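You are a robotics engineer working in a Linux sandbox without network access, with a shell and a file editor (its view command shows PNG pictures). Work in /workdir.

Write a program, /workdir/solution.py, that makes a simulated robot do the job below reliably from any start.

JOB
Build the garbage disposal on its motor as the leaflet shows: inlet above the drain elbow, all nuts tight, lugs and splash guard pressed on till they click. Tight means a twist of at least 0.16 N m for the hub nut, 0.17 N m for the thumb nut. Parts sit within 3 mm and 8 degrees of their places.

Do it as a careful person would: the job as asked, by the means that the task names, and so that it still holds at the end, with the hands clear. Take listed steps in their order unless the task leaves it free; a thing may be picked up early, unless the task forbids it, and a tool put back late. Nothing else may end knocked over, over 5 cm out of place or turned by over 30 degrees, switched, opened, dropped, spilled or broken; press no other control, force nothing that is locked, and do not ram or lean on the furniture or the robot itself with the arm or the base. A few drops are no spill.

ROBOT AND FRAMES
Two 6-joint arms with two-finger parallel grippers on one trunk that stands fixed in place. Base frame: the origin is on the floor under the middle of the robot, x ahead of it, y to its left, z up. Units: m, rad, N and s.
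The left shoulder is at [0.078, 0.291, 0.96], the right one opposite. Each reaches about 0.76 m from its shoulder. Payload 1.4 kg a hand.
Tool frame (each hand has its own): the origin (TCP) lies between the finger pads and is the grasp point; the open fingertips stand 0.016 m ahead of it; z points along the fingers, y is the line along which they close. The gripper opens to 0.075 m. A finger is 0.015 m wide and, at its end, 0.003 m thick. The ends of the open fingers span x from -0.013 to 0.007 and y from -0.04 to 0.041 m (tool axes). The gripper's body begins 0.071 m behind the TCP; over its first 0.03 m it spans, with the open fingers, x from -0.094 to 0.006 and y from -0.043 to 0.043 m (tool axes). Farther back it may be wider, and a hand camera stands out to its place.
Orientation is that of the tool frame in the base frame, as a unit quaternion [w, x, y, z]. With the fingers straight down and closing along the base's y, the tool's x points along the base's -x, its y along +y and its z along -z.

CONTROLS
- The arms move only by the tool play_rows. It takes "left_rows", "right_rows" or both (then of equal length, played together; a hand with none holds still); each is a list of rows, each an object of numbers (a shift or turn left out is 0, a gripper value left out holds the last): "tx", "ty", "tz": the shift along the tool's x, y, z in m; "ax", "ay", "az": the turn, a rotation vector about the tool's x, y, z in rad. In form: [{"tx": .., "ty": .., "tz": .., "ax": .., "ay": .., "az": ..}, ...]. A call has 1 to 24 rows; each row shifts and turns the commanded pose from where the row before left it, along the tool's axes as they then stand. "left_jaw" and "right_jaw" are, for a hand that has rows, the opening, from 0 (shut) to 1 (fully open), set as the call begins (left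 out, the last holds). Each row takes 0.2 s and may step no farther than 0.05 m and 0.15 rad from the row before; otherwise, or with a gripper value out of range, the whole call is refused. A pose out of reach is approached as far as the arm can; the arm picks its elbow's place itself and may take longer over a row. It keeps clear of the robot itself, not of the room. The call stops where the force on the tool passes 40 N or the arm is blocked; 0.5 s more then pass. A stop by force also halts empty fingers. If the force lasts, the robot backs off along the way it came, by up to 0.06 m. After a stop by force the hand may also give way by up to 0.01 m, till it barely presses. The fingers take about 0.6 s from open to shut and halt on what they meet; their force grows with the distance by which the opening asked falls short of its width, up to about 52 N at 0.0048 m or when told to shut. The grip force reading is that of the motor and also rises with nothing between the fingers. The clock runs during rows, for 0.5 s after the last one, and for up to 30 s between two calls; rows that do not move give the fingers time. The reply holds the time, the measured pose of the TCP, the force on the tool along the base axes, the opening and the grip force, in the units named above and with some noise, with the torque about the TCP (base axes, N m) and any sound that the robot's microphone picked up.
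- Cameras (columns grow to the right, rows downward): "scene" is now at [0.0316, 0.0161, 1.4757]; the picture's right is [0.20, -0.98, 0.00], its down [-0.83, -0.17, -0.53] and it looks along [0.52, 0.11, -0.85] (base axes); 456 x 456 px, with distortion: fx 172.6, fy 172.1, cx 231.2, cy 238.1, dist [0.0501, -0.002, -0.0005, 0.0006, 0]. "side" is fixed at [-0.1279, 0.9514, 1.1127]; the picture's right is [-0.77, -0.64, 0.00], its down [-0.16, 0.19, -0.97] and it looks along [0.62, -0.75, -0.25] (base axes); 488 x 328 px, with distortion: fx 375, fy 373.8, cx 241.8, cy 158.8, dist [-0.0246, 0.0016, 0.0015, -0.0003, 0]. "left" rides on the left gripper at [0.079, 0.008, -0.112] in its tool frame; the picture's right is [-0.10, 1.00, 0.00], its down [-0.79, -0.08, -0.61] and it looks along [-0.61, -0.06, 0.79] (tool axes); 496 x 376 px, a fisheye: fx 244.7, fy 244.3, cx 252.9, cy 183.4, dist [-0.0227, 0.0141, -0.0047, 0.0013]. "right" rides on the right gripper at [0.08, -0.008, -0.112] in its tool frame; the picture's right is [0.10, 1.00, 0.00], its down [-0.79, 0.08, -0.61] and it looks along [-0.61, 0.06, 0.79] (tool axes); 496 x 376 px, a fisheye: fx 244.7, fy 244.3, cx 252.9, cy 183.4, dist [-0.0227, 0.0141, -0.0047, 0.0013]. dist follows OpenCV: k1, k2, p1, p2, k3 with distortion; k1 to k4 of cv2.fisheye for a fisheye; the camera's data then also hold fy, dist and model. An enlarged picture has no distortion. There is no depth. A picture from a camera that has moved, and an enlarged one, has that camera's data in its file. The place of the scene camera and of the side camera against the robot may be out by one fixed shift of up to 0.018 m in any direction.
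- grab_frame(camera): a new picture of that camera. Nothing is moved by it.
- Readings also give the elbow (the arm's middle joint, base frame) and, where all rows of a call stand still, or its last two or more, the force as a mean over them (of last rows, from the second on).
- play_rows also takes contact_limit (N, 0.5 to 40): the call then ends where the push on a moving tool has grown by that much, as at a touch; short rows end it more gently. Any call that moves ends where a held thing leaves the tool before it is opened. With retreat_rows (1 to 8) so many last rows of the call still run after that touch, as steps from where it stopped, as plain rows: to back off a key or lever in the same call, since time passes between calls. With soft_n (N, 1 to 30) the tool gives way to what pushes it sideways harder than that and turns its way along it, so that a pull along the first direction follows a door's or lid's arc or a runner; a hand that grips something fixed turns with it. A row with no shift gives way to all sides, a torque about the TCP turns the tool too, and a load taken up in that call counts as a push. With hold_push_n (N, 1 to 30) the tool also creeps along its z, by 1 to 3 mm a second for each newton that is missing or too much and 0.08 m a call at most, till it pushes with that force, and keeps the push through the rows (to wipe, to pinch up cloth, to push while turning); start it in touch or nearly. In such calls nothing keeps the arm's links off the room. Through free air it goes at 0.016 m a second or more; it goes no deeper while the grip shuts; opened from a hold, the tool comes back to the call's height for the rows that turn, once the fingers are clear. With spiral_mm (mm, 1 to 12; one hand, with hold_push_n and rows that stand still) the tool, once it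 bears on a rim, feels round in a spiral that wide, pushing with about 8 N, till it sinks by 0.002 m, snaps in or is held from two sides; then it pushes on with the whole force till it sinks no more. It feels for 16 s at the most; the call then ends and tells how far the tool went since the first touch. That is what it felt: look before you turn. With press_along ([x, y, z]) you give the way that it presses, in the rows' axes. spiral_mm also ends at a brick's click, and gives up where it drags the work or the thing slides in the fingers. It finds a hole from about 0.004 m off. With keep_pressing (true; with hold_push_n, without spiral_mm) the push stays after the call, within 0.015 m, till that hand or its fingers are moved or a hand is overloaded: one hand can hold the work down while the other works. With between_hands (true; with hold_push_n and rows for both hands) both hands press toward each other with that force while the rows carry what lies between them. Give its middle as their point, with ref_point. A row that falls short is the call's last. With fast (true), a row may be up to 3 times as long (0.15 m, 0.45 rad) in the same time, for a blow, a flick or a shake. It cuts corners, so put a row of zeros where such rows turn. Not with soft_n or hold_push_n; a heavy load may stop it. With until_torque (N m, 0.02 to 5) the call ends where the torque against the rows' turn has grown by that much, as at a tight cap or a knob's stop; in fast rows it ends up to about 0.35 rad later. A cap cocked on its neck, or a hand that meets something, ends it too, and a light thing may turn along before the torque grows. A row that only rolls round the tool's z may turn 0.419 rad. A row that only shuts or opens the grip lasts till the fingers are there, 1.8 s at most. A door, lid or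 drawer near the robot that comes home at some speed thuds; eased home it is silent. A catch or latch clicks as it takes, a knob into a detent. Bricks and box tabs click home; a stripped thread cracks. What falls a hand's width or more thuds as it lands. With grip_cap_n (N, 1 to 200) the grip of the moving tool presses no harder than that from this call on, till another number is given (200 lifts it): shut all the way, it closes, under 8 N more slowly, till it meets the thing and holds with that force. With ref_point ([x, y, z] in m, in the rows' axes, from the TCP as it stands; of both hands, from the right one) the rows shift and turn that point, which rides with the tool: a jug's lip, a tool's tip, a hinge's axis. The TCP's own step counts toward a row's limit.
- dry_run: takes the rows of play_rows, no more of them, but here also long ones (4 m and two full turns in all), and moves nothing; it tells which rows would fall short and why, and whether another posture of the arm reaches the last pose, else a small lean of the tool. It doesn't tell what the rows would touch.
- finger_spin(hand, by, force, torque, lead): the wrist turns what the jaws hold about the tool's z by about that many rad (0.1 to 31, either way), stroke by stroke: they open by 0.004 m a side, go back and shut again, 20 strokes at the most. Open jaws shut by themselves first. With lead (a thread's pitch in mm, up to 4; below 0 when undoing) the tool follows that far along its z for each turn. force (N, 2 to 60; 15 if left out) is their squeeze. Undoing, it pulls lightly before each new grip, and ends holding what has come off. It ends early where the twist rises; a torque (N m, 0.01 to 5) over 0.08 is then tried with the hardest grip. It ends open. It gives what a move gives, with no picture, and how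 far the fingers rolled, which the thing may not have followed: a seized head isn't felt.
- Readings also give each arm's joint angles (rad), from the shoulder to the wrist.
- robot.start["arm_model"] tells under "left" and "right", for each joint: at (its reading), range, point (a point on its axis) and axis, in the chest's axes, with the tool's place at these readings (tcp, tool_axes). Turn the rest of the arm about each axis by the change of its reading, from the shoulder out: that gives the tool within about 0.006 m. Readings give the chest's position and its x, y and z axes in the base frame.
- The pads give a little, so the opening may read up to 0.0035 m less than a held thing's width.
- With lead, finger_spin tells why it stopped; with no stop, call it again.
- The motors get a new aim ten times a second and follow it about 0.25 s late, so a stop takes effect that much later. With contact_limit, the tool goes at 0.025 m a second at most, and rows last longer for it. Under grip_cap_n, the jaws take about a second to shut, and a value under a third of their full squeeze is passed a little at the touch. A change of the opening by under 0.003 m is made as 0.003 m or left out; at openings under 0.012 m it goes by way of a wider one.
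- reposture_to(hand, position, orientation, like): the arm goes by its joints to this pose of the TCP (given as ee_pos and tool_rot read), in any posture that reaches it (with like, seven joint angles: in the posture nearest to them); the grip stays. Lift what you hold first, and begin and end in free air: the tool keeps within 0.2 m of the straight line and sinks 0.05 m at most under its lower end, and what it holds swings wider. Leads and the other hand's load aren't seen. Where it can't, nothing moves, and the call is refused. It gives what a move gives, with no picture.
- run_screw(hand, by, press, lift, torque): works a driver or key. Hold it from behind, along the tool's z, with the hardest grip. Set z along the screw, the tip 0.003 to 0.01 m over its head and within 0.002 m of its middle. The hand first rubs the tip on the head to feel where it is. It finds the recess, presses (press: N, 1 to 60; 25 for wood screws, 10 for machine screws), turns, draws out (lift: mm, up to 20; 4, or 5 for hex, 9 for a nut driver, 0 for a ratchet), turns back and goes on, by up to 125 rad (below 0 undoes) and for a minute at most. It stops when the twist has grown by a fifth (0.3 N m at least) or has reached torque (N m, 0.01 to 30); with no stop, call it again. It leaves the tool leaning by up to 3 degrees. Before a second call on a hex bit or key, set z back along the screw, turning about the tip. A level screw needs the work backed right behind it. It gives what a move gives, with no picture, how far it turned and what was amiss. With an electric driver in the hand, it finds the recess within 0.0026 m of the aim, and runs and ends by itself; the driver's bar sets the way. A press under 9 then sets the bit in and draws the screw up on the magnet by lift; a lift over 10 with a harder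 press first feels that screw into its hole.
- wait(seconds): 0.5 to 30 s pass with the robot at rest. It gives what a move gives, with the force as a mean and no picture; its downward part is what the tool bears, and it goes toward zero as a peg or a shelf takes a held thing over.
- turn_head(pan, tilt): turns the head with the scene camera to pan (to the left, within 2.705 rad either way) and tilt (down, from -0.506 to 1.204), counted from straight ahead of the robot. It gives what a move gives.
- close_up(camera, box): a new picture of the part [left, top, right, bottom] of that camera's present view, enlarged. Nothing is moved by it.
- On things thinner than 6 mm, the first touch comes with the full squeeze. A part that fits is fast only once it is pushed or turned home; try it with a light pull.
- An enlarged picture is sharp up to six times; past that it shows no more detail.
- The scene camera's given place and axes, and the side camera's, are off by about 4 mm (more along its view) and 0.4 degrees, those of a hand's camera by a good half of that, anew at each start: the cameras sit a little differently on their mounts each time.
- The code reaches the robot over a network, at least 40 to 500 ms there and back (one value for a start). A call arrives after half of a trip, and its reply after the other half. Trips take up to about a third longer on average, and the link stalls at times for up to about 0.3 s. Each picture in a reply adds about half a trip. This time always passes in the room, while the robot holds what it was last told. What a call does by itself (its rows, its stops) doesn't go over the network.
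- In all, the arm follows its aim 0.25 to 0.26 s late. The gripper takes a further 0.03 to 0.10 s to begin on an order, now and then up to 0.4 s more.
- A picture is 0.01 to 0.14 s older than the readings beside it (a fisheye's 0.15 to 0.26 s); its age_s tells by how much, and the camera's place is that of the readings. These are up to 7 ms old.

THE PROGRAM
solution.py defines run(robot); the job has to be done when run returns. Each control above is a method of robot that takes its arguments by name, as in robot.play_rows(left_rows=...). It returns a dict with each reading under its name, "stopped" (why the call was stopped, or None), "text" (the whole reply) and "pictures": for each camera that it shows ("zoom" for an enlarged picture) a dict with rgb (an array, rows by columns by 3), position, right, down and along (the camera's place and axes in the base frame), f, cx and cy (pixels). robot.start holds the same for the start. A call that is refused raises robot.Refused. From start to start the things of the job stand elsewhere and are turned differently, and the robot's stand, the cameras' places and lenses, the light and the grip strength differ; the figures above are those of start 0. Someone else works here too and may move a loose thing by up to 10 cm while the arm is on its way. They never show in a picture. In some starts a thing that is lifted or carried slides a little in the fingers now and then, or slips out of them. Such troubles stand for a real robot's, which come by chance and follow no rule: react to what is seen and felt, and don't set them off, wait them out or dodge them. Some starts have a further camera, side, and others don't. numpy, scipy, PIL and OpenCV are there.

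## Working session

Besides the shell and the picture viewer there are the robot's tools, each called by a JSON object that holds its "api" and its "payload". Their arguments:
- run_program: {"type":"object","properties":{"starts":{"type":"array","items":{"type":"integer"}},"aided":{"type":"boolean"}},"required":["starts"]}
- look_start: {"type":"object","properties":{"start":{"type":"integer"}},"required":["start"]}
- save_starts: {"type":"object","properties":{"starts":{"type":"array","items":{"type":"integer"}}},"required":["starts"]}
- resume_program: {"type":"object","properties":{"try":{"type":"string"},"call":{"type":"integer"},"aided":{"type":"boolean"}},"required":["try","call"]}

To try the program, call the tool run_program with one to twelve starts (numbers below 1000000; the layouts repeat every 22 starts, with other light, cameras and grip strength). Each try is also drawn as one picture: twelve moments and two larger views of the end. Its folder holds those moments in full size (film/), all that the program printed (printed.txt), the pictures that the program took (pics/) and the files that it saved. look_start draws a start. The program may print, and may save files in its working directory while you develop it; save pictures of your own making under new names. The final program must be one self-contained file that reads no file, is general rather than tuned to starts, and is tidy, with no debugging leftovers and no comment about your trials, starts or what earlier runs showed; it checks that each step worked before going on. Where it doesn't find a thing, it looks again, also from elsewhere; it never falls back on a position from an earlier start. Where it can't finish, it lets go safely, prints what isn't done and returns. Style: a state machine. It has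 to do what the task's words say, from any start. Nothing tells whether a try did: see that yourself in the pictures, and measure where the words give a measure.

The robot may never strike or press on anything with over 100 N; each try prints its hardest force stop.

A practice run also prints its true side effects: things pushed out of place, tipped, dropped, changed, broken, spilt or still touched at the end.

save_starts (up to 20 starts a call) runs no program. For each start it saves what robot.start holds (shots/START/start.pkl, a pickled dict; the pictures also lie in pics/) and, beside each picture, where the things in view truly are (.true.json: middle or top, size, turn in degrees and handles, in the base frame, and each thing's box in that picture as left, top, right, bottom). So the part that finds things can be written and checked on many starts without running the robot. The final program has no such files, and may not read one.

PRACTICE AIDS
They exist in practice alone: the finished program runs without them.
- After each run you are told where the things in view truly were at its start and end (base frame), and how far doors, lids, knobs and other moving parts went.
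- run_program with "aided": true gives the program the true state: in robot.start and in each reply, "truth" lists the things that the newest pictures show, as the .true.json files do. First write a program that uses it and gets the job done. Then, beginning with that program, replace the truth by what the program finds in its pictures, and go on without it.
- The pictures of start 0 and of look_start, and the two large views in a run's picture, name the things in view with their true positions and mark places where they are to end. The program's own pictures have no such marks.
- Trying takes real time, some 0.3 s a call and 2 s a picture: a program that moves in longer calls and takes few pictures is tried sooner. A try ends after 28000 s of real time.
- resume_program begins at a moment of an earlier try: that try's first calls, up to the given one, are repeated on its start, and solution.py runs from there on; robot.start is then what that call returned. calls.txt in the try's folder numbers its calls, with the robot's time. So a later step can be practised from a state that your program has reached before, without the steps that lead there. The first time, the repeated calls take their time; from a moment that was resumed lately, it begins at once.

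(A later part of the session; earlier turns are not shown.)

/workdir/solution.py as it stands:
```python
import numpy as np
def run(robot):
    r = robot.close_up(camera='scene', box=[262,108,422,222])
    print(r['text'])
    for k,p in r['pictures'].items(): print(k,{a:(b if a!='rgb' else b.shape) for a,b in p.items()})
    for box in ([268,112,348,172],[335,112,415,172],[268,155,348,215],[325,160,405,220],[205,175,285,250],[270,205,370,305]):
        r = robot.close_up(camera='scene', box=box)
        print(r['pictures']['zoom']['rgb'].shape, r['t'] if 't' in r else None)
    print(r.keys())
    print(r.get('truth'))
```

View /workdir/view/a.png

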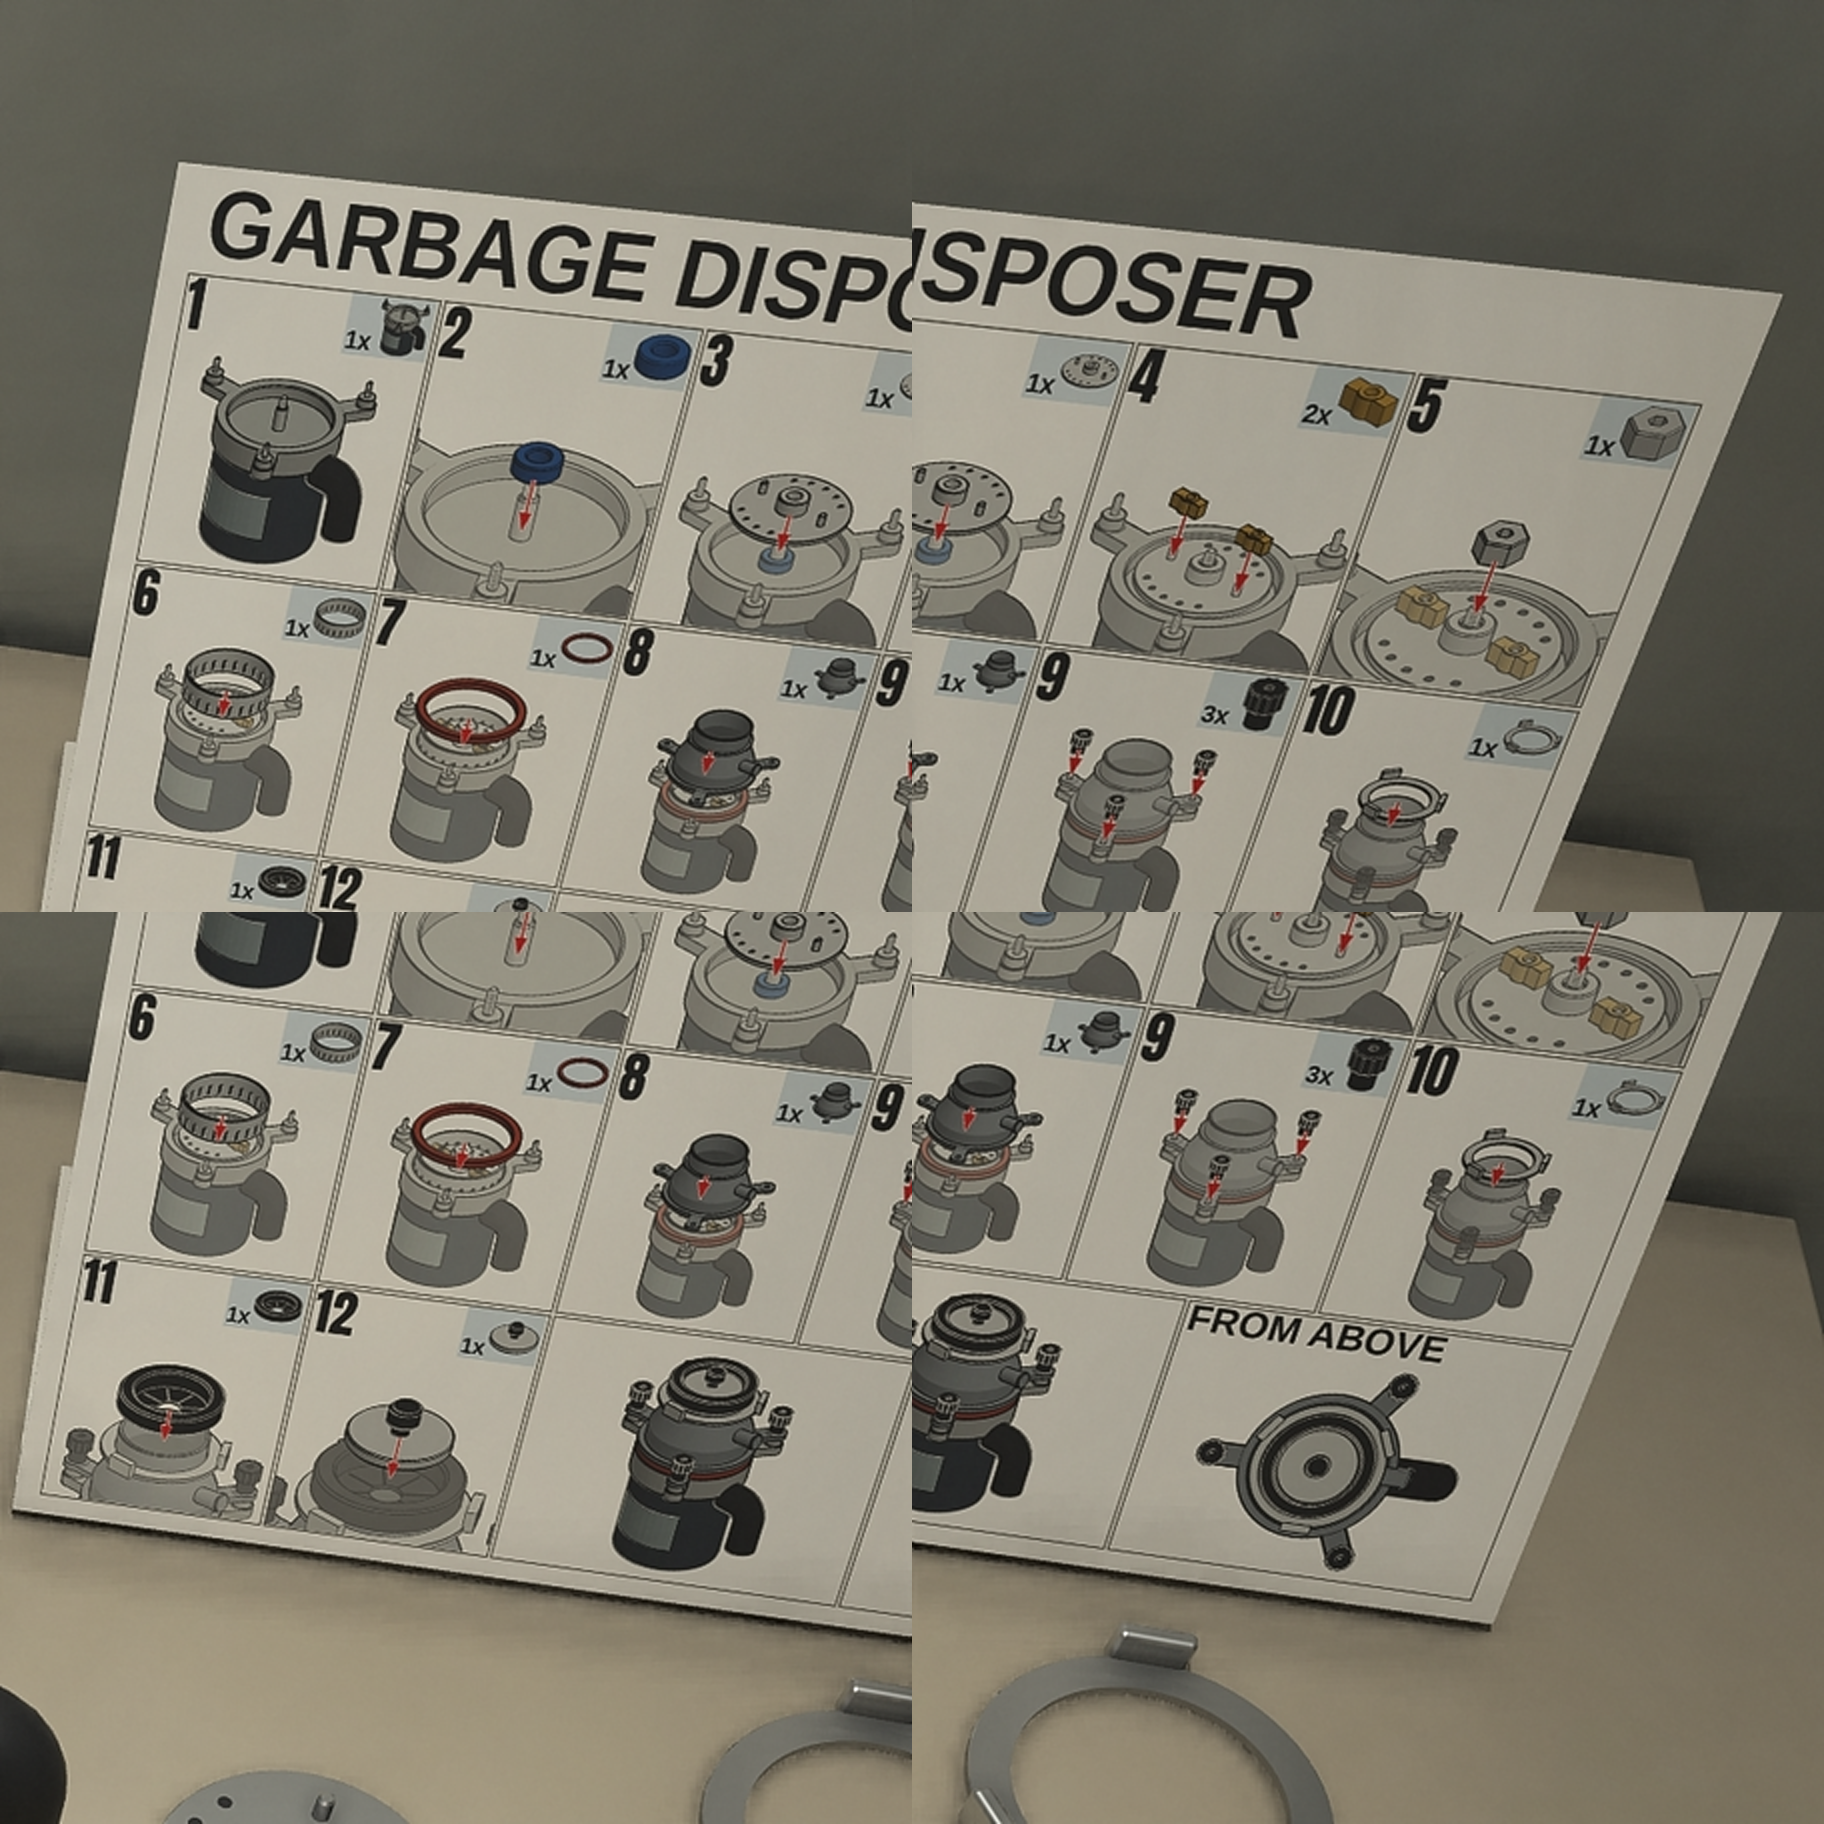

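View /workdir/view/b.png

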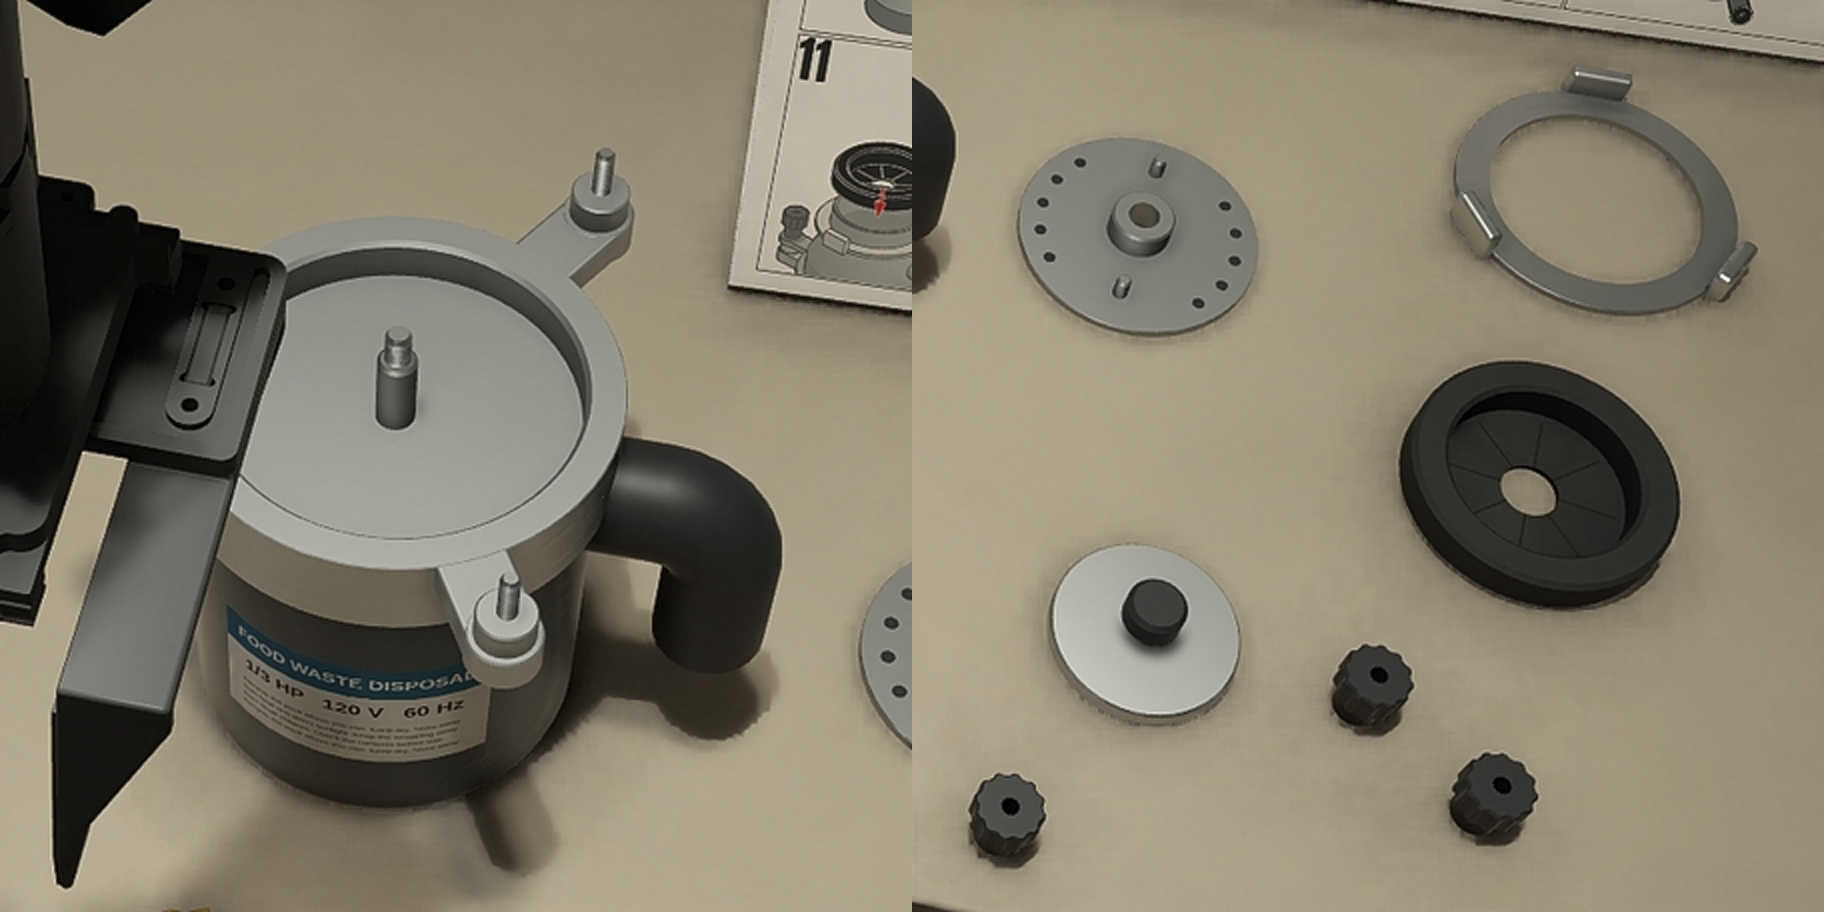

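```bash
cd /workdir; cat > dev/kin0.py <<'E'
import pickle, numpy as np, json
from scipy.spatial.transform import Rotation as Rot
np.set_printoptions(precision=4,suppress=True,linewidth=150)
def zero(m):
    # unwind to zero config
    P=np.array(m['point']);A=np.array(m['axis']);at=np.array(m['at']);tcp=np.array(m['tcp']);R=np.array(m['tool_axes']).T
    ref=np.array([0,0,0,np.pi/2,np.pi/2,np.pi/2,0])
    for i in range(7):
        if i==2: continue
        Q=Rot.from_rotvec(A[i]/np.linalg.norm(A[i])*(ref[i]-at[i])).as_matrix()
        for j in range(i+1,7):
            P[j]=P[i]+Q@(P[j]-P[i]);A[j]=Q@A[j]
        tcp=P[i]+Q@(tcp-P[i]);R=Q@R
    return P,A,tcp,R
for h in ('left','right'):
    out=[zero(pickle.load(open(f'shots/{s}/start.pkl','rb'))['arm_model'][h]) for s in range(22)]
    for k in range(4):
        x=np.array([o[k] for o in out]); print(h,k); print(x.mean(0)); print('sd',x.std(0).max())
L=np.array([.06,.3]);R=np.array([.06,-.3])
for s in range(22):
    th=json.load(open(f'shots/{s}/pics/000_scene.true.json'))['things']
    o=[]
    for t in th[:15]:
        c=np.array(t['centre'][:2]);dl=np.linalg.norm(c-L);dr=np.linalg.norm(c-R)
        o.append(f"{t['name'].split()[-1][:4]} {dl*100:.0f}/{dr*100:.0f}")
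    print(s,' '.join(o))
    st=pickle.load(open(f'shots/{s}/start.pkl','rb'))
    print('     ',{c:(p['rgb'].shape[:2],p['f']) for c,p in st['pictures'].items()})
E
python3 dev/kin0.py
```

```text
left 0
[[ 0.06    0.3    -0.0409]
 [ 0.08    0.3    -0.    ]
 [ 0.08    0.3    -0.    ]
 [ 0.08    0.3     0.264 ]
 [ 0.325   0.3     0.324 ]
 [ 0.3645  0.3     0.25  ]
 [ 0.325   0.3     0.2147]]
sd 3.681525695667373e-05
left 1
[[ 0.  0. -1.]
 [ 0.  1.  0.]
 [ 0.  0.  0.]
 [ 0.  1. -0.]
 [ 0.  1. -0.]
 [ 1. -0.  0.]
 [-0.  0.  1.]]
sd 8.805035546761213e-05
left 2
[0.281  0.3    0.0837]
sd 3.403679336197223e-05
left 3
[[-1.  0.  0.]
 [ 0.  1. -0.]
 [-0. -0. -1.]]
sd 0.00010034296240957739
right 0
[[ 0.06   -0.3    -0.0409]
 [ 0.08   -0.3    -0.    ]
 [ 0.08   -0.3    -0.    ]
 [ 0.08   -0.3     0.264 ]
 [ 0.325  -0.3     0.324 ]
 [ 0.3645 -0.3     0.25  ]
 [ 0.325  -0.3     0.2147]]
sd 3.960708817817826e-05
right 1
[[ 0.  0.  1.]
 [ 0.  1.  0.]
 [ 0.  0.  0.]
 [ 0.  1.  0.]
 [ 0.  1.  0.]
 [-1.  0.  0.]
 [-0.  0. -1.]]
sd 8.543552614550492e-05
right 2
[ 0.281  -0.3     0.0837]
sd 3.750865896762212e-05
right 3
[[-1. -0. -0.]
 [-0.  1.  0.]
 [ 0.  0. -1.]]
sd 7.783620573634978e-05
0 moto 56/63 seal 69/84 turn 72/61 ring 34/70 gask 40/89 hopp 67/100 ring 84/58 stop 76/43 lug 36/60 lug 45/37 nut 56/31 nut 43/42 nut 39/51 nut 40/45 guar 64/44
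      {'scene': ((456, 456), 172.6), 'right': ((376, 496), 244.7), 'left': ((376, 496), 244.7), 'side': ((328, 488), 375.0)}
1 moto 53/62 seal 29/55 turn 66/56 ring 30/67 gask 40/86 hopp 57/86 ring 84/59 stop 54/39 lug 39/57 lug 38/50 nut 42/72 nut 62/31 nut 46/34 nut 60/35 guar 71/44
      {'scene': ((456, 456), 229.5), 'right': ((376, 496), 244.7), 'left': ((376, 496), 244.7), 'side': ((328, 488), 438.5)}
2 moto 44/77 seal 61/101 turn 53/65 ring 38/90 gask 52/107 hopp 68/114 ring 62/54 stop 41/57 lug 30/79 lug 56/81 nut 30/64 nut 26/57 nut 30/55 nut 32/60 guar 49/41
      {'scene': ((456, 456), 236.8), 'right': ((376, 496), 244.7), 'left': ((376, 496), 244.7), 'side': ((328, 488), 413.1)}
3 moto 60/68 seal 31/61 turn 78/63 ring 41/72 gask 58/102 hopp 73/99 ring 93/60 stop 61/49 lug 58/35 lug 46/51 nut 37/59 nut 53/41 nut 69/37 nut 65/30 guar 74/46
      {'scene': ((456, 456), 182.3), 'right': ((376, 496), 244.7), 'left': ((376, 496), 244.7), 'side': ((328, 488), 438.5)}
4 moto 58/64 seal 25/64 turn 76/56 ring 30/53 gask 35/77 hopp 62/89 ring 93/56 stop 60/42 lug 44/51 lug 67/38 nut 43/43 nut 49/33 nut 48/47 nut 40/38 guar 77/38
      {'scene': ((456, 456), 229.0), 'right': ((376, 496), 244.7), 'left': ((376, 496), 244.7), 'side': ((328, 488), 438.5)}
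5 moto 59/78 seal 43/54 turn 58/57 ring 27/74 gask 46/99 hopp 60/97 ring 77/52 stop 57/38 lug 24/52 lug 37/62 nut 46/35 nut 41/40 nut 54/27 nut 64/24 guar 70/34
      {'scene': ((456, 456), 212.2), 'right': ((376, 496), 244.7), 'left': ((376, 496), 244.7), 'side': ((328, 488), 359.4)}
6 moto 60/76 seal 45/63 turn 65/60 ring 43/81 gask 51/98 hopp 75/107 ring 88/60 stop 55/46 lug 42/56 lug 33/71 nut 63/32 nut 37/53 nut 58/36 nut 41/47 guar 73/43
      {'scene': ((456, 456), 188.5), 'right': ((376, 496), 244.7), 'left': ((376, 496), 244.7), 'side': ((328, 488), 412.4)}
7 moto 51/65 seal 63/76 turn 65/59 ring 35/78 gask 53/103 hopp 63/94 ring 80/56 stop 48/40 lug 31/60 lug 42/46 nut 40/56 nut 31/66 nut 35/51 nut 52/31 guar 64/39
      {'scene': ((456, 456), 175.2), 'right': ((376, 496), 244.7), 'left': ((376, 496), 244.7), 'side': ((328, 488), 374.1)}
8 moto 56/64 seal 39/51 turn 70/60 ring 35/69 gask 44/93 hopp 61/93 ring 80/56 stop 59/40 lug 52/75 lug 37/56 nut 35/49 nut 72/29 nut 78/38 nut 52/44 guar 69/40
      {'scene': ((456, 456), 214.0), 'right': ((376, 496), 244.7), 'left': ((376, 496), 244.7), 'side': ((328, 488), 438.5)}
9 moto 53/76 seal 35/69 turn 64/65 ring 33/80 gask 49/100 hopp 61/99 ring 71/50 stop 31/48 lug 52/54 lug 35/63 nut 28/67 nut 52/62 nut 52/48 nut 60/48 guar 54/38
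      {'scene': ((456, 456), 223.4), 'right': ((376, 496), 244.7), 'left': ((376, 496), 244.7), 'side': ((328, 488), 353.3)}
10 moto 52/61 seal 35/52 turn 70/58 ring 34/69 gask 48/97 hopp 57/88 ring 82/56 stop 62/46 lug 35/80 lug 35/47 nut 40/49 nut 47/32 nut 50/42 nut 66/27 guar 72/38
      {'scene': ((456, 456), 234.3), 'right': ((376, 496), 244.7), 'left': ((376, 496), 244.7), 'side': ((328, 488), 438.5)}
11 moto 44/74 seal 28/69 turn 56/63 ring 35/86 gask 53/107 hopp 66/107 ring 67/57 stop 44/54 lug 31/65 lug 59/89 nut 22/60 nut 44/89 nut 30/54 nut 26/74 guar 59/42
      {'scene': ((456, 456), 171.0), 'right': ((376, 496), 244.7), 'left': ((376, 496), 244.7), 'side': ((328, 488), 384.5)}
12 moto 50/72 seal 30/61 turn 62/63 ring 31/78 gask 45/99 hopp 58/99 ring 76/56 stop 54/48 lug 46/49 lug 39/56 nut 32/56 nut 37/60 nut 46/42 nut 40/39 guar 71/39
      {'scene': ((456, 456), 227.1), 'right': ((376, 496), 244.7), 'left': ((376, 496), 244.7), 'side': ((328, 488), 382.6)}
13 moto 59/68 seal 38/52 turn 69/61 ring 33/65 gask 35/83 hopp 55/87 ring 87/55 stop 60/48 lug 35/46 lug 44/49 nut 43/55 nut 42/39 nut 61/37 nut 40/44 guar 73/37
      {'scene': ((456, 456), 218.8), 'right': ((376, 496), 244.7), 'left': ((376, 496), 244.7), 'side': ((328, 488), 438.5)}
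14 moto 39/70 seal 18/67 turn 45/55 ring 34/87 gask 54/110 hopp 54/96 ring 62/48 stop 37/45 lug 23/67 lug 26/56 nut 33/37 nut 26/61 nut 52/74 nut 30/50 guar 50/35
      {'scene': ((456, 456), 210.3), 'right': ((376, 496), 244.7), 'left': ((376, 496), 244.7), 'side': ((328, 488), 438.5)}
15 moto 36/81 seal 26/57 turn 55/86 ring 26/85 gask 35/95 hopp 50/109 ring 66/85 stop 46/67 lug 34/88 lug 23/64 nut 32/62 nut 47/60 nut 49/55 nut 36/61 guar 57/70
      {'scene': ((456, 456), 217.8), 'right': ((376, 496), 244.7), 'left': ((376, 496), 244.7), 'side': ((328, 488), 438.5)}
16 moto 58/60 seal 49/34 turn 79/62 ring 32/62 gask 43/86 hopp 59/83 ring 90/56 stop 63/43 lug 49/45 lug 36/51 nut 42/45 nut 72/28 nut 47/41 nut 72/51 guar 75/39
      {'scene': ((456, 456), 211.1), 'right': ((376, 496), 244.7), 'left': ((376, 496), 244.7), 'side': ((328, 488), 438.5)}
17 moto 80/44 seal 65/44 turn 90/39 ring 63/56 gask 69/75 hopp 86/71 ring 99/41 stop 78/18 lug 53/49 lug 63/21 nut 67/50 nut 79/30 nut 63/35 nut 59/30 guar 87/28
      {'scene': ((456, 456), 181.3), 'right': ((376, 496), 244.7), 'left': ((376, 496), 244.7), 'side': ((328, 488), 438.5)}
18 moto 63/45 seal 44/36 turn 79/45 ring 34/43 gask 26/60 hopp 57/73 ring 95/53 stop 61/26 lug 46/53 lug 75/61 nut 88/35 nut 76/28 nut 46/44 nut 81/28 guar 87/40
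      {'scene': ((456, 456), 175.9), 'right': ((376, 496), 244.7), 'left': ((376, 496), 244.7), 'side': ((328, 488), 378.6)}
19 moto 57/65 seal 45/54 turn 72/59 ring 38/75 gask 54/102 hopp 72/96 ring 86/56 stop 52/36 lug 36/65 lug 48/40 nut 41/50 nut 37/53 nut 47/72 nut 48/47 guar 75/40
      {'scene': ((456, 456), 167.9), 'right': ((376, 496), 244.7), 'left': ((376, 496), 244.7), 'side': ((328, 488), 311.5)}
20 moto 55/62 seal 33/56 turn 69/58 ring 34/70 gask 41/90 hopp 57/90 ring 80/56 stop 55/36 lug 61/80 lug 31/48 nut 60/48 nut 41/53 nut 69/30 nut 39/42 guar 80/41
      {'scene': ((456, 456), 210.3), 'right': ((376, 496), 244.7), 'left': ((376, 496), 244.7), 'side': ((328, 488), 438.5)}
21 moto 72/42 seal 50/28 turn 84/39 ring 55/54 gask 64/74 hopp 85/69 ring 94/37 stop 67/18 lug 62/23 lug 71/28 nut 54/21 nut 67/55 nut 55/40 nut 58/31 guar 82/23
      {'scene': ((456, 456), 229.6), 'right': ((376, 496), 244.7), 'left': ((376, 496), 244.7), 'side': ((328, 488), 373.2)}
```

```bash
cd /workdir; cat > dev/x_base.py <<'E'
import numpy as np, os, time, pickle
from scipy.spatial.transform import Rotation as Rot
np.set_printoptions(precision=4,suppress=True,linewidth=170)
R0=np.diag([-1.,1,-1])
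def Rx(a): c,s=np.cos(a),np.sin(a); return np.array([[1,0,0],[0,c,-s],[0,s,c]])
def Ry(a): c,s=np.cos(a),np.sin(a); return np.array([[c,0,s],[0,1,0],[-s,0,c]])
def Rz(a): c,s=np.cos(a),np.sin(a); return np.array([[c,-s,0],[s,c,0],[0,0,1]])
def quat(q): return Rot.from_quat([q[1],q[2],q[3],q[0]]).as_matrix()
def rv(R): return Rot.from_matrix(R).as_rotvec()
def ex(v): return Rot.from_rotvec(v).as_matrix()
def tool(yaw=0,tilt=0,az=None):
    az=yaw if az is None else az
    return Rz(az)@Ry(-tilt)@Rz(yaw-az)@R0
class A:
    def __init__(s,robot,h):
        s.robot=robot;s.h=h;s.take(robot.start);s.cp=s.p.copy();s.cR=s.R.copy()
    def take(s,r):
        s.r=r;s.p=np.array(r[s.h+'_ee_pos']);s.R=quat(r[s.h+'_tool_rot']);s.F=np.array(r[s.h+'_force']);s.q=np.array(r[s.h+'_joint angles'])
    def go(s,p,R=None,step=0.03,still=0,jaw=None,show=True,**kw):
        p=np.array(p,float);R=s.cR if R is None else R
        w=rv(s.cR.T@R);n=int(max(1,np.ceil(np.linalg.norm(p-s.cp)/step),np.ceil(np.linalg.norm(w)/0.13)))
        rows=[];Rc=s.cR.copy()
        for i in range(n):
            t=Rc.T@(p-s.cp)/n;a=w/n
            rows.append(dict(tx=t[0],ty=t[1],tz=t[2],ax=a[0],ay=a[1],az=a[2]));Rc=Rc@ex(a)
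        rows+=[dict(tx=0.)]*still
        rows=[{k:float(v) for k,v in r.items()} for r in rows]
        if jaw is not None: kw[s.h+'_jaw']=jaw
        for i in range(0,len(rows),24):
            r=s.robot.play_rows(**{s.h+'_rows':rows[i:i+24]},**kw)
            if r['stopped']: break
        s.take(r);s.cp=p;s.cR=R
        if show: print(s.h,'t',r['t'],'cmd',p,'err mm',(s.p-p)*1000,'deg',np.degrees(rv(s.R@R.T)),'F',s.F,'gap',r[s.h+'_finger_gap'],r['stopped'],list(r['pictures']))
        if r['stopped']: s.cp=s.p.copy();s.cR=s.R.copy();print(r['text'])
        return r
E
cat dev/x_base.py > solution.py; cat >> solution.py <<'E'
def run(robot):
    print(os.getcwd(), os.path.exists('/workdir/dev/x_base.py'))
    L=A(robot,'left');R=A(robot,'right')
    t0=time.time()
    r=L.go(L.cp,still=2); print(r['text']); print(r.keys())
    for i in range(3): L.go(L.cp,still=2)
    print('real',time.time()-t0)
    L.go([0.40,0.2,1.0],tool(-0.3,0.2))
    for i in range(2): L.go(L.cp,still=2)
    for i in range(6): L.go(L.cp+[0.001,0,0])
    for i in range(8): L.go(L.cp+[-0.001,0,0])
    for i in range(6): L.go(L.cp+[0,0.001,0])
    for i in range(8): L.go(L.cp+[0,-0.001,0])
    for i in range(6): L.go(L.cp+[0,0,0.001])
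    for i in range(8): L.go(L.cp+[0,0,-0.001])
    print('real',time.time()-t0)
    L.go([0.46,0.12,0.98],tool(-0.4,0.3))
    t0=time.time()
    r=robot.grab_frame(camera='left');print(r['text'],time.time()-t0)
    r=robot.close_up(camera='left',box=[130,60,380,250]);print(r['text'],time.time()-t0)
    print({a:(b if a!='rgb' else b.shape) for a,b in r['pictures']['zoom'].items()})
    r=robot.close_up(camera='left',box=[200,100,300,180]);print(r['text'],time.time()-t0)
    print({a:(b if a!='rgb' else b.shape) for a,b in r['pictures']['zoom'].items()})
    r=robot.close_up(camera='left',box=[0,0,496,376]);print(r['text'],time.time()-t0)
    print({a:(b if a!='rgb' else b.shape) for a,b in r['pictures']['zoom'].items()})
    r=robot.grab_frame(camera='side')
    r=robot.close_up(camera='side',box=[150,0,350,200])
    print(robot.dry_run(left_rows=[dict(tx=-0.3)])['text'])
E
```

```text
(no output)
```

{"api": "run_program", "payload": {"starts": [1], "aided": true}}

```text
start 1: the program ran to its end; ended at 49 s after 57 calls; force stops 0; side effects: none; picture: runs/005_start1/film.png
truly, at the start (base frame, m): disposal motor middle [0.545, 0.089, 0.823], turned -90.0 degrees; shaft seal middle [0.326, 0.177, 0.745], turned 61.0 degrees; turntable middle [0.586, -0.106, 0.748], turned 171.0 degrees; grind ring middle [0.359, 0.296, 0.756], turned 167.0 degrees; chamber gasket middle [0.419, 0.481, 0.744], turned -95.0 degrees; disposal hopper middle [0.627, 0.346, 0.782], turned 168.0 degrees; mounting ring middle [0.649, -0.296, 0.748], turned 89.0 degrees; disposal stopper middle [0.403, -0.122, 0.755], turned 66.0 degrees; swivel lug middle [0.421, 0.143, 0.745], turned 116.0 degrees; swivel lug middle [0.377, 0.082, 0.745], turned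 -91.0 degrees; hub nut middle [0.481, 0.284, 0.746], turned -45.0 degrees; thumb nut middle [0.36, -0.243, 0.754], turned -84.0 degrees; thumb nut middle [0.316, -0.078, 0.754], turned -113.0 degrees; thumb nut middle [0.393, -0.201, 0.754], turned 95.0 degrees; splash guard middle [0.497, -0.265, 0.75], turned -145.0 degrees
truly, at the end (base frame, m): disposal motor middle [0.545, 0.089, 0.823], turned -90.0 degrees; shaft seal middle [0.326, 0.177, 0.745], turned 61.0 degrees; turntable middle [0.586, -0.106, 0.748], turned 171.0 degrees; grind ring middle [0.359, 0.296, 0.756], turned 167.0 degrees; chamber gasket middle [0.419, 0.481, 0.744], turned -95.0 degrees; disposal hopper middle [0.627, 0.346, 0.782], turned 168.0 degrees; mounting ring middle [0.649, -0.296, 0.748], turned 89.0 degrees; disposal stopper middle [0.403, -0.122, 0.755], turned 66.0 degrees; swivel lug middle [0.421, 0.143, 0.745], turned 116.0 degrees; swivel lug middle [0.377, 0.082, 0.745], turned -91.0 degrees; hub nut middle [0.481, 0.284, 0.746], turned -45.0 degrees; thumb nut middle [0.36, -0.243, 0.754], turned -84.0 degrees; thumb nut middle [0.316, -0.078, 0.754], turned -113.0 degrees; thumb nut middle [0.393, -0.201, 0.754], turned 95.0 degrees; splash guard middle [0.497, -0.265, 0.75], turned -145.0 degrees
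] err mm [-0.2  0.9 -0.9] deg [ 0.1308  0.0643 -0.1354] F [-1.9  1.4 -1.8] gap 0.075 None []
left t 38.9 cmd [0.398 0.198 1.006] err mm [ 0.4  1.4 -0.2] deg [ 0.1025 -0.0467 -0.021 ] F [-9.2  2.4 -5.5] gap 0.075 None []
left t 39.8 cmd [0.398 0.198 1.005] err mm [0.5 0.6 1.4] deg [ 0.0967 -0.1611 -0.132 ] F [-0.3  0.3  0.5] gap 0.075 None []
left t 40.7 cmd [0.398 0.198 1.004] err mm [0.7 1.  1.7] deg [ 0.1137 -0.0484 -0.1337] F [-6.6  1.3 -2.8] gap 0.075 None []
left t 41.6 cmd [0.398 0.198 1.003] err mm [0.5 0.6 1.9] deg [ 0.1137 -0.0484 -0.1337] F [0.2 0.5 1.1] gap 0.075 None []
left t 42.4 cmd [0.398 0.198 1.002] err mm [0.7 0.6 2. ] deg [ 0.1137 -0.0484 -0.1337] F [0.6 0.3 1. ] gap 0.075 None []
left t 43.3 cmd [0.398 0.198 1.001] err mm [0.7 0.7 1.8] deg [ 0.1137 -0.0484 -0.1337] F [ 0.6 -0.1  0.3] gap 0.075 None []
left t 44.2 cmd [0.398 0.198 1.   ] err mm [-0.1  0.7  0.5] deg [ 0.1478  0.177  -0.1371] F [ 0.6 -0.1  1.3] gap 0.075 None []
left t 45.0 cmd [0.398 0.198 0.999] err mm [0.1 0.7 1.3] deg [ 0.1365  0.1788 -0.0244] F [ 0.7 -0.4  1.1] gap 0.075 None []
left t 45.9 cmd [0.398 0.198 0.998] err mm [0.4 0.6 1.6] deg [ 0.1365  0.1788 -0.0244] F [0.7 0.3 1.3] gap 0.075 None []
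real 51.778464555740356
left t 47.4 cmd [0.46 0.12 0.98] err mm [-1.5  0.8 -0.2] deg [-0.0093  0.1696  0.0371] F [-10.9   4.3  -4.9] gap 0.075 None []
taken 1.3431885242462158
1.61 times; it has an f, cx and cy of its own 2.9719460010528564
{'position': array([0.3606, 0.1701, 1.0631]), 'right': array([0.4728, 0.8808, 0.0268]), 'down': array([ 0.4963, -0.2913,  0.8178]), 'along': array([ 0.728 , -0.3734, -0.5749]), 'f': 393.8, 'cx': 242.7, 'cy': 309.6, 'age_s': 0.242, 'rgb': (496, 496, 3)}
4.68 times; it has an f, cx and cy of its own 4.017432928085327
{'position': array([0.3606, 0.1701, 1.0631]), 'right': array([0.4728, 0.8808, 0.0268]), 'down': array([ 0.4963, -0.2913,  0.8178]), 'along': array([ 0.728 , -0.3734, -0.5748]), 'f': 1145.0, 'cx': 262.6, 'cy': 463.3, 'age_s': 0.259, 'rgb': (496, 496, 3)}
0.47 times; it has an f, cx and cy of its own 5.114247798919678
{'position': array([0.3606, 0.1701, 1.0631]), 'right': array([0.4728, 0.8808, 0.0268]), 'down': array([ 0.4962, -0.2913,  0.8178]), 'along': array([ 0.7281, -0.3734, -0.5748]), 'f': 115.6, 'cx': 247.8, 'cy': 247.8, 'age_s': 0.243, 'rgb': (496, 496, 3)}
left hand would fall short: row 1 (row 1: joint 4 at its end (1 is at the shoulder); short by 0.252 m and 0.0 rad; no clear posture reaches the last pose from here)
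```

```bash
cd /workdir; head -72 runs/005_start1/printed.txt | cut -c1-200; ls runs/005_start1/pics; cat > dev/mont.py <<'E'
import sys,cv2,numpy as np
def mont(files,cols,size,out,label=True):
    ims=[]
    for f in files:
        im=cv2.imread(f) if isinstance(f,str) else f
        k=size/max(im.shape[:2]); im=cv2.resize(im,None,fx=k,fy=k,interpolation=cv2.INTER_CUBIC if k>1 else cv2.INTER_AREA)
        c=np.zeros((size,size,3),np.uint8); c[:min(size,im.shape[0]),:min(size,im.shape[1])]=im[:size,:size]
        if label and isinstance(f,str): cv2.putText(c,f.split('/')[-1][:-4],(3,14),0,0.45,(0,255,255),1)
        ims.append(c)
    while len(ims)%cols: ims.append(np.zeros_like(ims[0]))
    cv2.imwrite(out,np.vstack([np.hstack(ims[i:i+cols]) for i in range(0,len(ims),cols)]))
if __name__=='__main__':
    mont(sys.argv[3:],int(sys.argv[1]),int(sys.argv[2]),'/workdir/view/a.png')
E
python3 dev/mont.py 3 496 runs/005_start1/pics/00[1-9]*.png
```

```text
/workdir/runs/005_start1 True
left t 1.2 cmd [0.2946 0.1599 1.026 ] err mm [0.  0.1 0. ] deg [0. 0. 0.] F [ 0.1  0.1 -1.1] gap 0.075 None []
t: 1.2
left_ee_pos: [0.2946, 0.16, 1.026]
left_tool_rot: [0.003, 0.0, 1.0, 0.002]
left_force: [0.1, 0.1, -1.1]
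left_mean force: [-0.29, -0.11, 0.08]
left_ft_torque: [0.02, 0.03, -0.02]
left_finger_gap: 0.075
left_finger_force: 0.0
left_joint angles: [0.468, 0.164, 0.0, 1.463, 1.511, 1.576, 0.469]
left_elbow: [0.1159, 0.2709, 1.2201]
right_ee_pos: [0.2734, -0.4508, 1.0235]
right_tool_rot: [0.003, 0.002, 1.0, -0.011]
right_force: [0.3, 0.3, 0.0]
right_mean force: [0.08, 0.1, -0.05]
right_ft_torque: [-0.01, -0.01, 0.03]
right_finger_gap: 0.075
right_finger_force: 0.2
right_joint angles: [-0.52, 0.098, 0.0, 1.548, 1.48, 1.588, -0.517]
right_elbow: [0.1, -0.3231, 1.2231]
left joints allow a turn about the tool's z of: [2.618, -1.571]
chest position: [-0.0001, -0.0001, 0.96]
chest axes: [[1.0, 0.0, 0.0], [0.0, 1.0, 0.0], [0.0, 0.0, 1.0]]
head pan, tilt: [0.218, 0.995]
dict_keys(['stopped', 'text', 't', 'left_ee_pos', 'left_tool_rot', 'left_force', 'left_mean force', 'left_ft_torque', 'left_finger_gap', 'left_finger_force', 'left_joint angles', 'left_elbow', 'right_
left t 2.5 cmd [0.2946 0.1599 1.026 ] err mm [0.  0.1 0. ] deg [0. 0. 0.] F [-0.1  0.8  0.4] gap 0.075 None []
left t 3.8 cmd [0.2946 0.1599 1.026 ] err mm [0.  0.1 0. ] deg [0. 0. 0.] F [0.9 1.2 0. ] gap 0.075 None []
left t 5.0 cmd [0.2946 0.1599 1.026 ] err mm [0.  0.1 0. ] deg [0. 0. 0.] F [ 0.3  0.1 -0.2] gap 0.075 None []
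real 4.892848491668701
left t 6.5 cmd [0.4 0.2 1. ] err mm [-1.8  0.2 -0.1] deg [0.093  0.1968 0.4434] F [-7.4  1.5 -4.1] gap 0.075 None []
left t 7.8 cmd [0.4 0.2 1. ] err mm [-1.9  0.3  0. ] deg [0.2057 0.1798 0.4547] F [-2.2  0.7 -0.6] gap 0.075 None []
left t 9.1 cmd [0.4 0.2 1. ] err mm [-1.9  0.3  0. ] deg [0.2057 0.1798 0.4547] F [-3.3  0.7 -1.5] gap 0.075 None []
left t 9.9 cmd [0.401 0.2   1.   ] err mm [-1.5 -0.8  0.7] deg [ 0.3279 -0.0808  0.0016] F [ 4.7 -1.9  3.2] gap 0.075 None []
left t 10.8 cmd [0.402 0.2   1.   ] err mm [-1.   0.1  0. ] deg [0.2209 0.0507 0.1013] F [-2.   0.5 -0.8] gap 0.075 None []
left t 11.7 cmd [0.403 0.2   1.   ] err mm [-2.   0.1  0. ] deg [ 0.2039 -0.062   0.103 ] F [-2.5  0.  -0.8] gap 0.075 None []
left t 12.6 cmd [0.404 0.2   1.   ] err mm [-1.3 -0.1  0.3] deg [ 0.2039 -0.062   0.103 ] F [-1.4 -0.3  2.7] gap 0.075 None []
left t 13.4 cmd [0.405 0.2   1.   ] err mm [-1.3  0.1 -0.1] deg [ 0.2152 -0.0637 -0.0097] F [-2.9  0.8 -1.5] gap 0.075 None []
left t 14.3 cmd [0.406 0.2   1.   ] err mm [-1.5 -0.2  0.5] deg [ 0.2152 -0.0637 -0.0097] F [-9.   2.9 -5.3] gap 0.075 None []
left t 15.2 cmd [0.405 0.2   1.   ] err mm [ 0.  -0.5  0.4] deg [ 0.2152 -0.0637 -0.0097] F [-2.2 -0.2 -1. ] gap 0.075 None []
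left t 16.0 cmd [0.404 0.2   1.   ] err mm [ 0.9 -0.8  0.5] deg [ 0.2152 -0.0637 -0.0097] F [-0.4  0.5  0.2] gap 0.075 None []
left t 16.9 cmd [0.403 0.2   1.   ] err mm [ 0.3  0.4 -1.5] deg [ 0.2664  0.2745 -0.0148] F [ 8.9 -2.9  4.3] gap 0.075 None []
left t 17.8 cmd [0.402 0.2   1.   ] err mm [ 1.  -0.1 -1.7] deg [ 0.2776  0.2727 -0.1276] F [ 1.3 -0.7  0.5] gap 0.075 None []
left t 18.7 cmd [0.401 0.2   1.   ] err mm [ 0.7  0.6 -1.2] deg [ 0.2664  0.2745 -0.0148] F [ 8.2 -2.4  3.3] gap 0.075 None []
left t 19.5 cmd [0.4 0.2 1. ] err mm [ 1.7  0.1 -1.5] deg [ 0.2947  0.3855 -0.1293] F [ 2.5 -0.9  0.2] gap 0.075 None []
left t 20.4 cmd [0.399 0.2   1.   ] err mm [ 0.1  0.5 -1.4] deg [ 0.2947  0.3855 -0.1293] F [ 3.3 -0.8  0.8] gap 0.075 None []
left t 21.3 cmd [0.398 0.2   1.   ] err mm [ 1.1  0.6 -1.5] deg [ 0.2947  0.3855 -0.1293] F [ 2.7 -1.   0.8] gap 0.075 None []
left t 22.1 cmd [0.398 0.201 1.   ] err mm [ 0.5  0.6 -1.7] deg [ 0.3005  0.5001 -0.0183] F [ 3.8 -1.7  1.1] gap 0.075 None []
left t 23.0 cmd [0.398 0.202 1.   ] err mm [ 0.6  0.  -1.7] deg [ 0.3005  0.5001 -0.0183] F [ 2.3 -0.9  1.3] gap 0.075 None []
left t 23.9 cmd [0.398 0.203 1.   ] err mm [ 0.1 -0.2 -1.4] deg [ 0.2834  0.3873 -0.0165] F [ 1.1 -1.2  2.3] gap 0.075 None []
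left t 24.8 cmd [0.398 0.204 1.   ] err mm [-0.5 -0.4 -1.5] deg [ 0.3005  0.5001 -0.0183] F [ 2.6 -1.7  1.7] gap 0.075 None []
left t 25.6 cmd [0.398 0.205 1.   ] err mm [-0.1 -0.6 -1.3] deg [ 0.3962  0.3702 -0.0052] F [ 8.2 -2.   3.4] gap 0.075 None []
left t 26.5 cmd [0.398 0.206 1.   ] err mm [ 0.2 -0.5 -1.4] deg [ 0.3962  0.3702 -0.0052] F [ 1.9 -0.9  0.7] gap 0.075 None []
left t 27.4 cmd [0.398 0.205 1.   ] err mm [ 0.1 -0.8 -1.5] deg [ 0.4245  0.4813 -0.1197] F [-4.1  1.5 -4.1] gap 0.075 None []
left t 28.2 cmd [0.398 0.204 1.   ] err mm [ 0.3  0.7 -1.4] deg [ 0.3962  0.3702 -0.0052] F [0.6 0.5 0.7] gap 0.075 None []
left t 29.1 cmd [0.398 0.203 1.   ] err mm [ 0.   0.8 -1.4] deg [ 0.4074  0.3685 -0.118 ] F [ 1.8 -0.7  1.1] gap 0.075 None []
left t 30.0 cmd [0.398 0.202 1.   ] err mm [-0.2  1.5 -1.3] deg [ 0.4074  0.3685 -0.118 ] F [-0.1  0.3 -0.4] gap 0.075 None []
left t 30.9 cmd [0.398 0.201 1.   ] err mm [-0.5  1.2 -1.5] deg [ 0.2947  0.3855 -0.1293] F [-1.1  0.8 -0.7] gap 0.075 None []
left t 31.7 cmd [0.398 0.2   1.   ] err mm [-0.8  0.4 -1.4] deg [ 0.2947  0.3855 -0.1293] F [-1.4  1.  -0.4] gap 0.075 None []
left t 32.6 cmd [0.398 0.199 1.   ] err mm [-1.4  0.3 -1.3] deg [ 0.2947  0.3855 -0.1293] F [-1.6  1.9 -1.6] gap 0.075 None []
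left t 33.5 cmd [0.398 0.198 1.   ] err mm [-1.4  1.3 -1.3] deg [ 0.2947  0.3855 -0.1293] F [-0.4  1.5 -1. ] gap 0.075 None []
left t 34.4 cmd [0.398 0.198 1.001] err mm [-0.4  0.9 -0.5] deg [ 0.2435  0.0473 -0.1241] F [-2.3  0.7 -1.6] gap 0.075 None []
left t 35.2 cmd [0.398 0.198 1.002] err mm [-0.3  1.  -0.8] deg [ 0.2322  0.049  -0.0114] F [-0.5  0.6 -2. ] gap 0.075 None []
left t 36.1 cmd [0.398 0.198 1.003] err mm [0.5 1.2 0. ] deg [ 0.1137 -0.0484 -0.1337] F [-2.   0.2 -1.4] gap 0.075 None []
left t 37.0 cmd [0.398 0.198 1.004] err mm [ 0.1  0.8 -0.3] deg [ 0.1137 -0.0484 -0.1337] F [-1.1  0.6 -1. ] gap 0.075 None []
left t 38.1 cmd [0.398 0.198 1.005] err mm [-0.2  0.9 -0.9] deg [ 0.1308  0.0643 -0.1354] F [-1.9  1.4 -1.8] gap 0.075 None []
left t 38.9 cmd [0.398 0.198 1.006] err mm [ 0.4  1.4 -0.2] deg [ 0.1025 -0.0467 -0.021 ] F [-9.2  2.4 -5.5] gap 0.075 None []
left t 39.8 cmd [0.398 0.198 1.005] err mm [0.5 0.6 1.4] deg [ 0.0967 -0.1611 -0.132 ] F [-0.3  0.3  0.5] gap 0.075 None []
left t 40.7 cmd [0.398 0.198 1.004] err mm [0.7 1.  1.7] deg [ 0.1137 -0.0484 -0.1337] F [-6.6  1.3 -2.8] gap 0.075 None []
left t 41.6 cmd [0.398 0.198 1.003] err mm [0.5 0.6 1.9] deg [ 0.1137 -0.0484 -0.1337] F [0.2 0.5 1.1] gap 0.075 None []
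left t 42.4 cmd [0.398 0.198 1.002] err mm [0.7 0.6 2. ] deg [ 0.1137 -0.0484 -0.1337] F [0.6 0.3 1. ] gap 0.075 None []
left t 43.3 cmd [0.398 0.198 1.001] err mm [0.7 0.7 1.8] deg [ 0.1137 -0.0484 -0.1337] F [ 0.6 -0.1  0.3] gap 0.075 None []
000_left.json
000_left.png
000_right.json
000_right.png
000_scene.json
000_scene.png
000_side.json
000_side.png
059_left.json
059_left.png
061_zoom.json
061_zoom.png
062_zoom.json
062_zoom.png
063_zoom.json
063_zoom.png
064_side.json
064_side.png
065_zoom.json
065_zoom.png[ WARN:0@0.010] global loadsave.cpp:275 findDecoder imread_('runs/005_start1/pics/00[1-9]*.png'): can't open/read file: check file path/integrity
Traceback (most recent call last):
  File "/workdir/dev/mont.py", line 13, in <module>
    mont(sys.argv[3:],int(sys.argv[1]),int(sys.argv[2]),'/workdir/view/a.png')
    ~~~~^^^^^^^^^^^^^^^^^^^^^^^^^^^^^^^^^^^^^^^^^^^^^^^^^^^^^^^^^^^^^^^^^^^^^^
  File "/workdir/dev/mont.py", line 6, in mont
    k=size/max(im.shape[:2]); im=cv2.resize(im,None,fx=k,fy=k,interpolation=cv2.INTER_CUBIC if k>1 else cv2.INTER_AREA)
               ^^^^^^^^
AttributeError: 'NoneType' object has no attribute 'shape'
```

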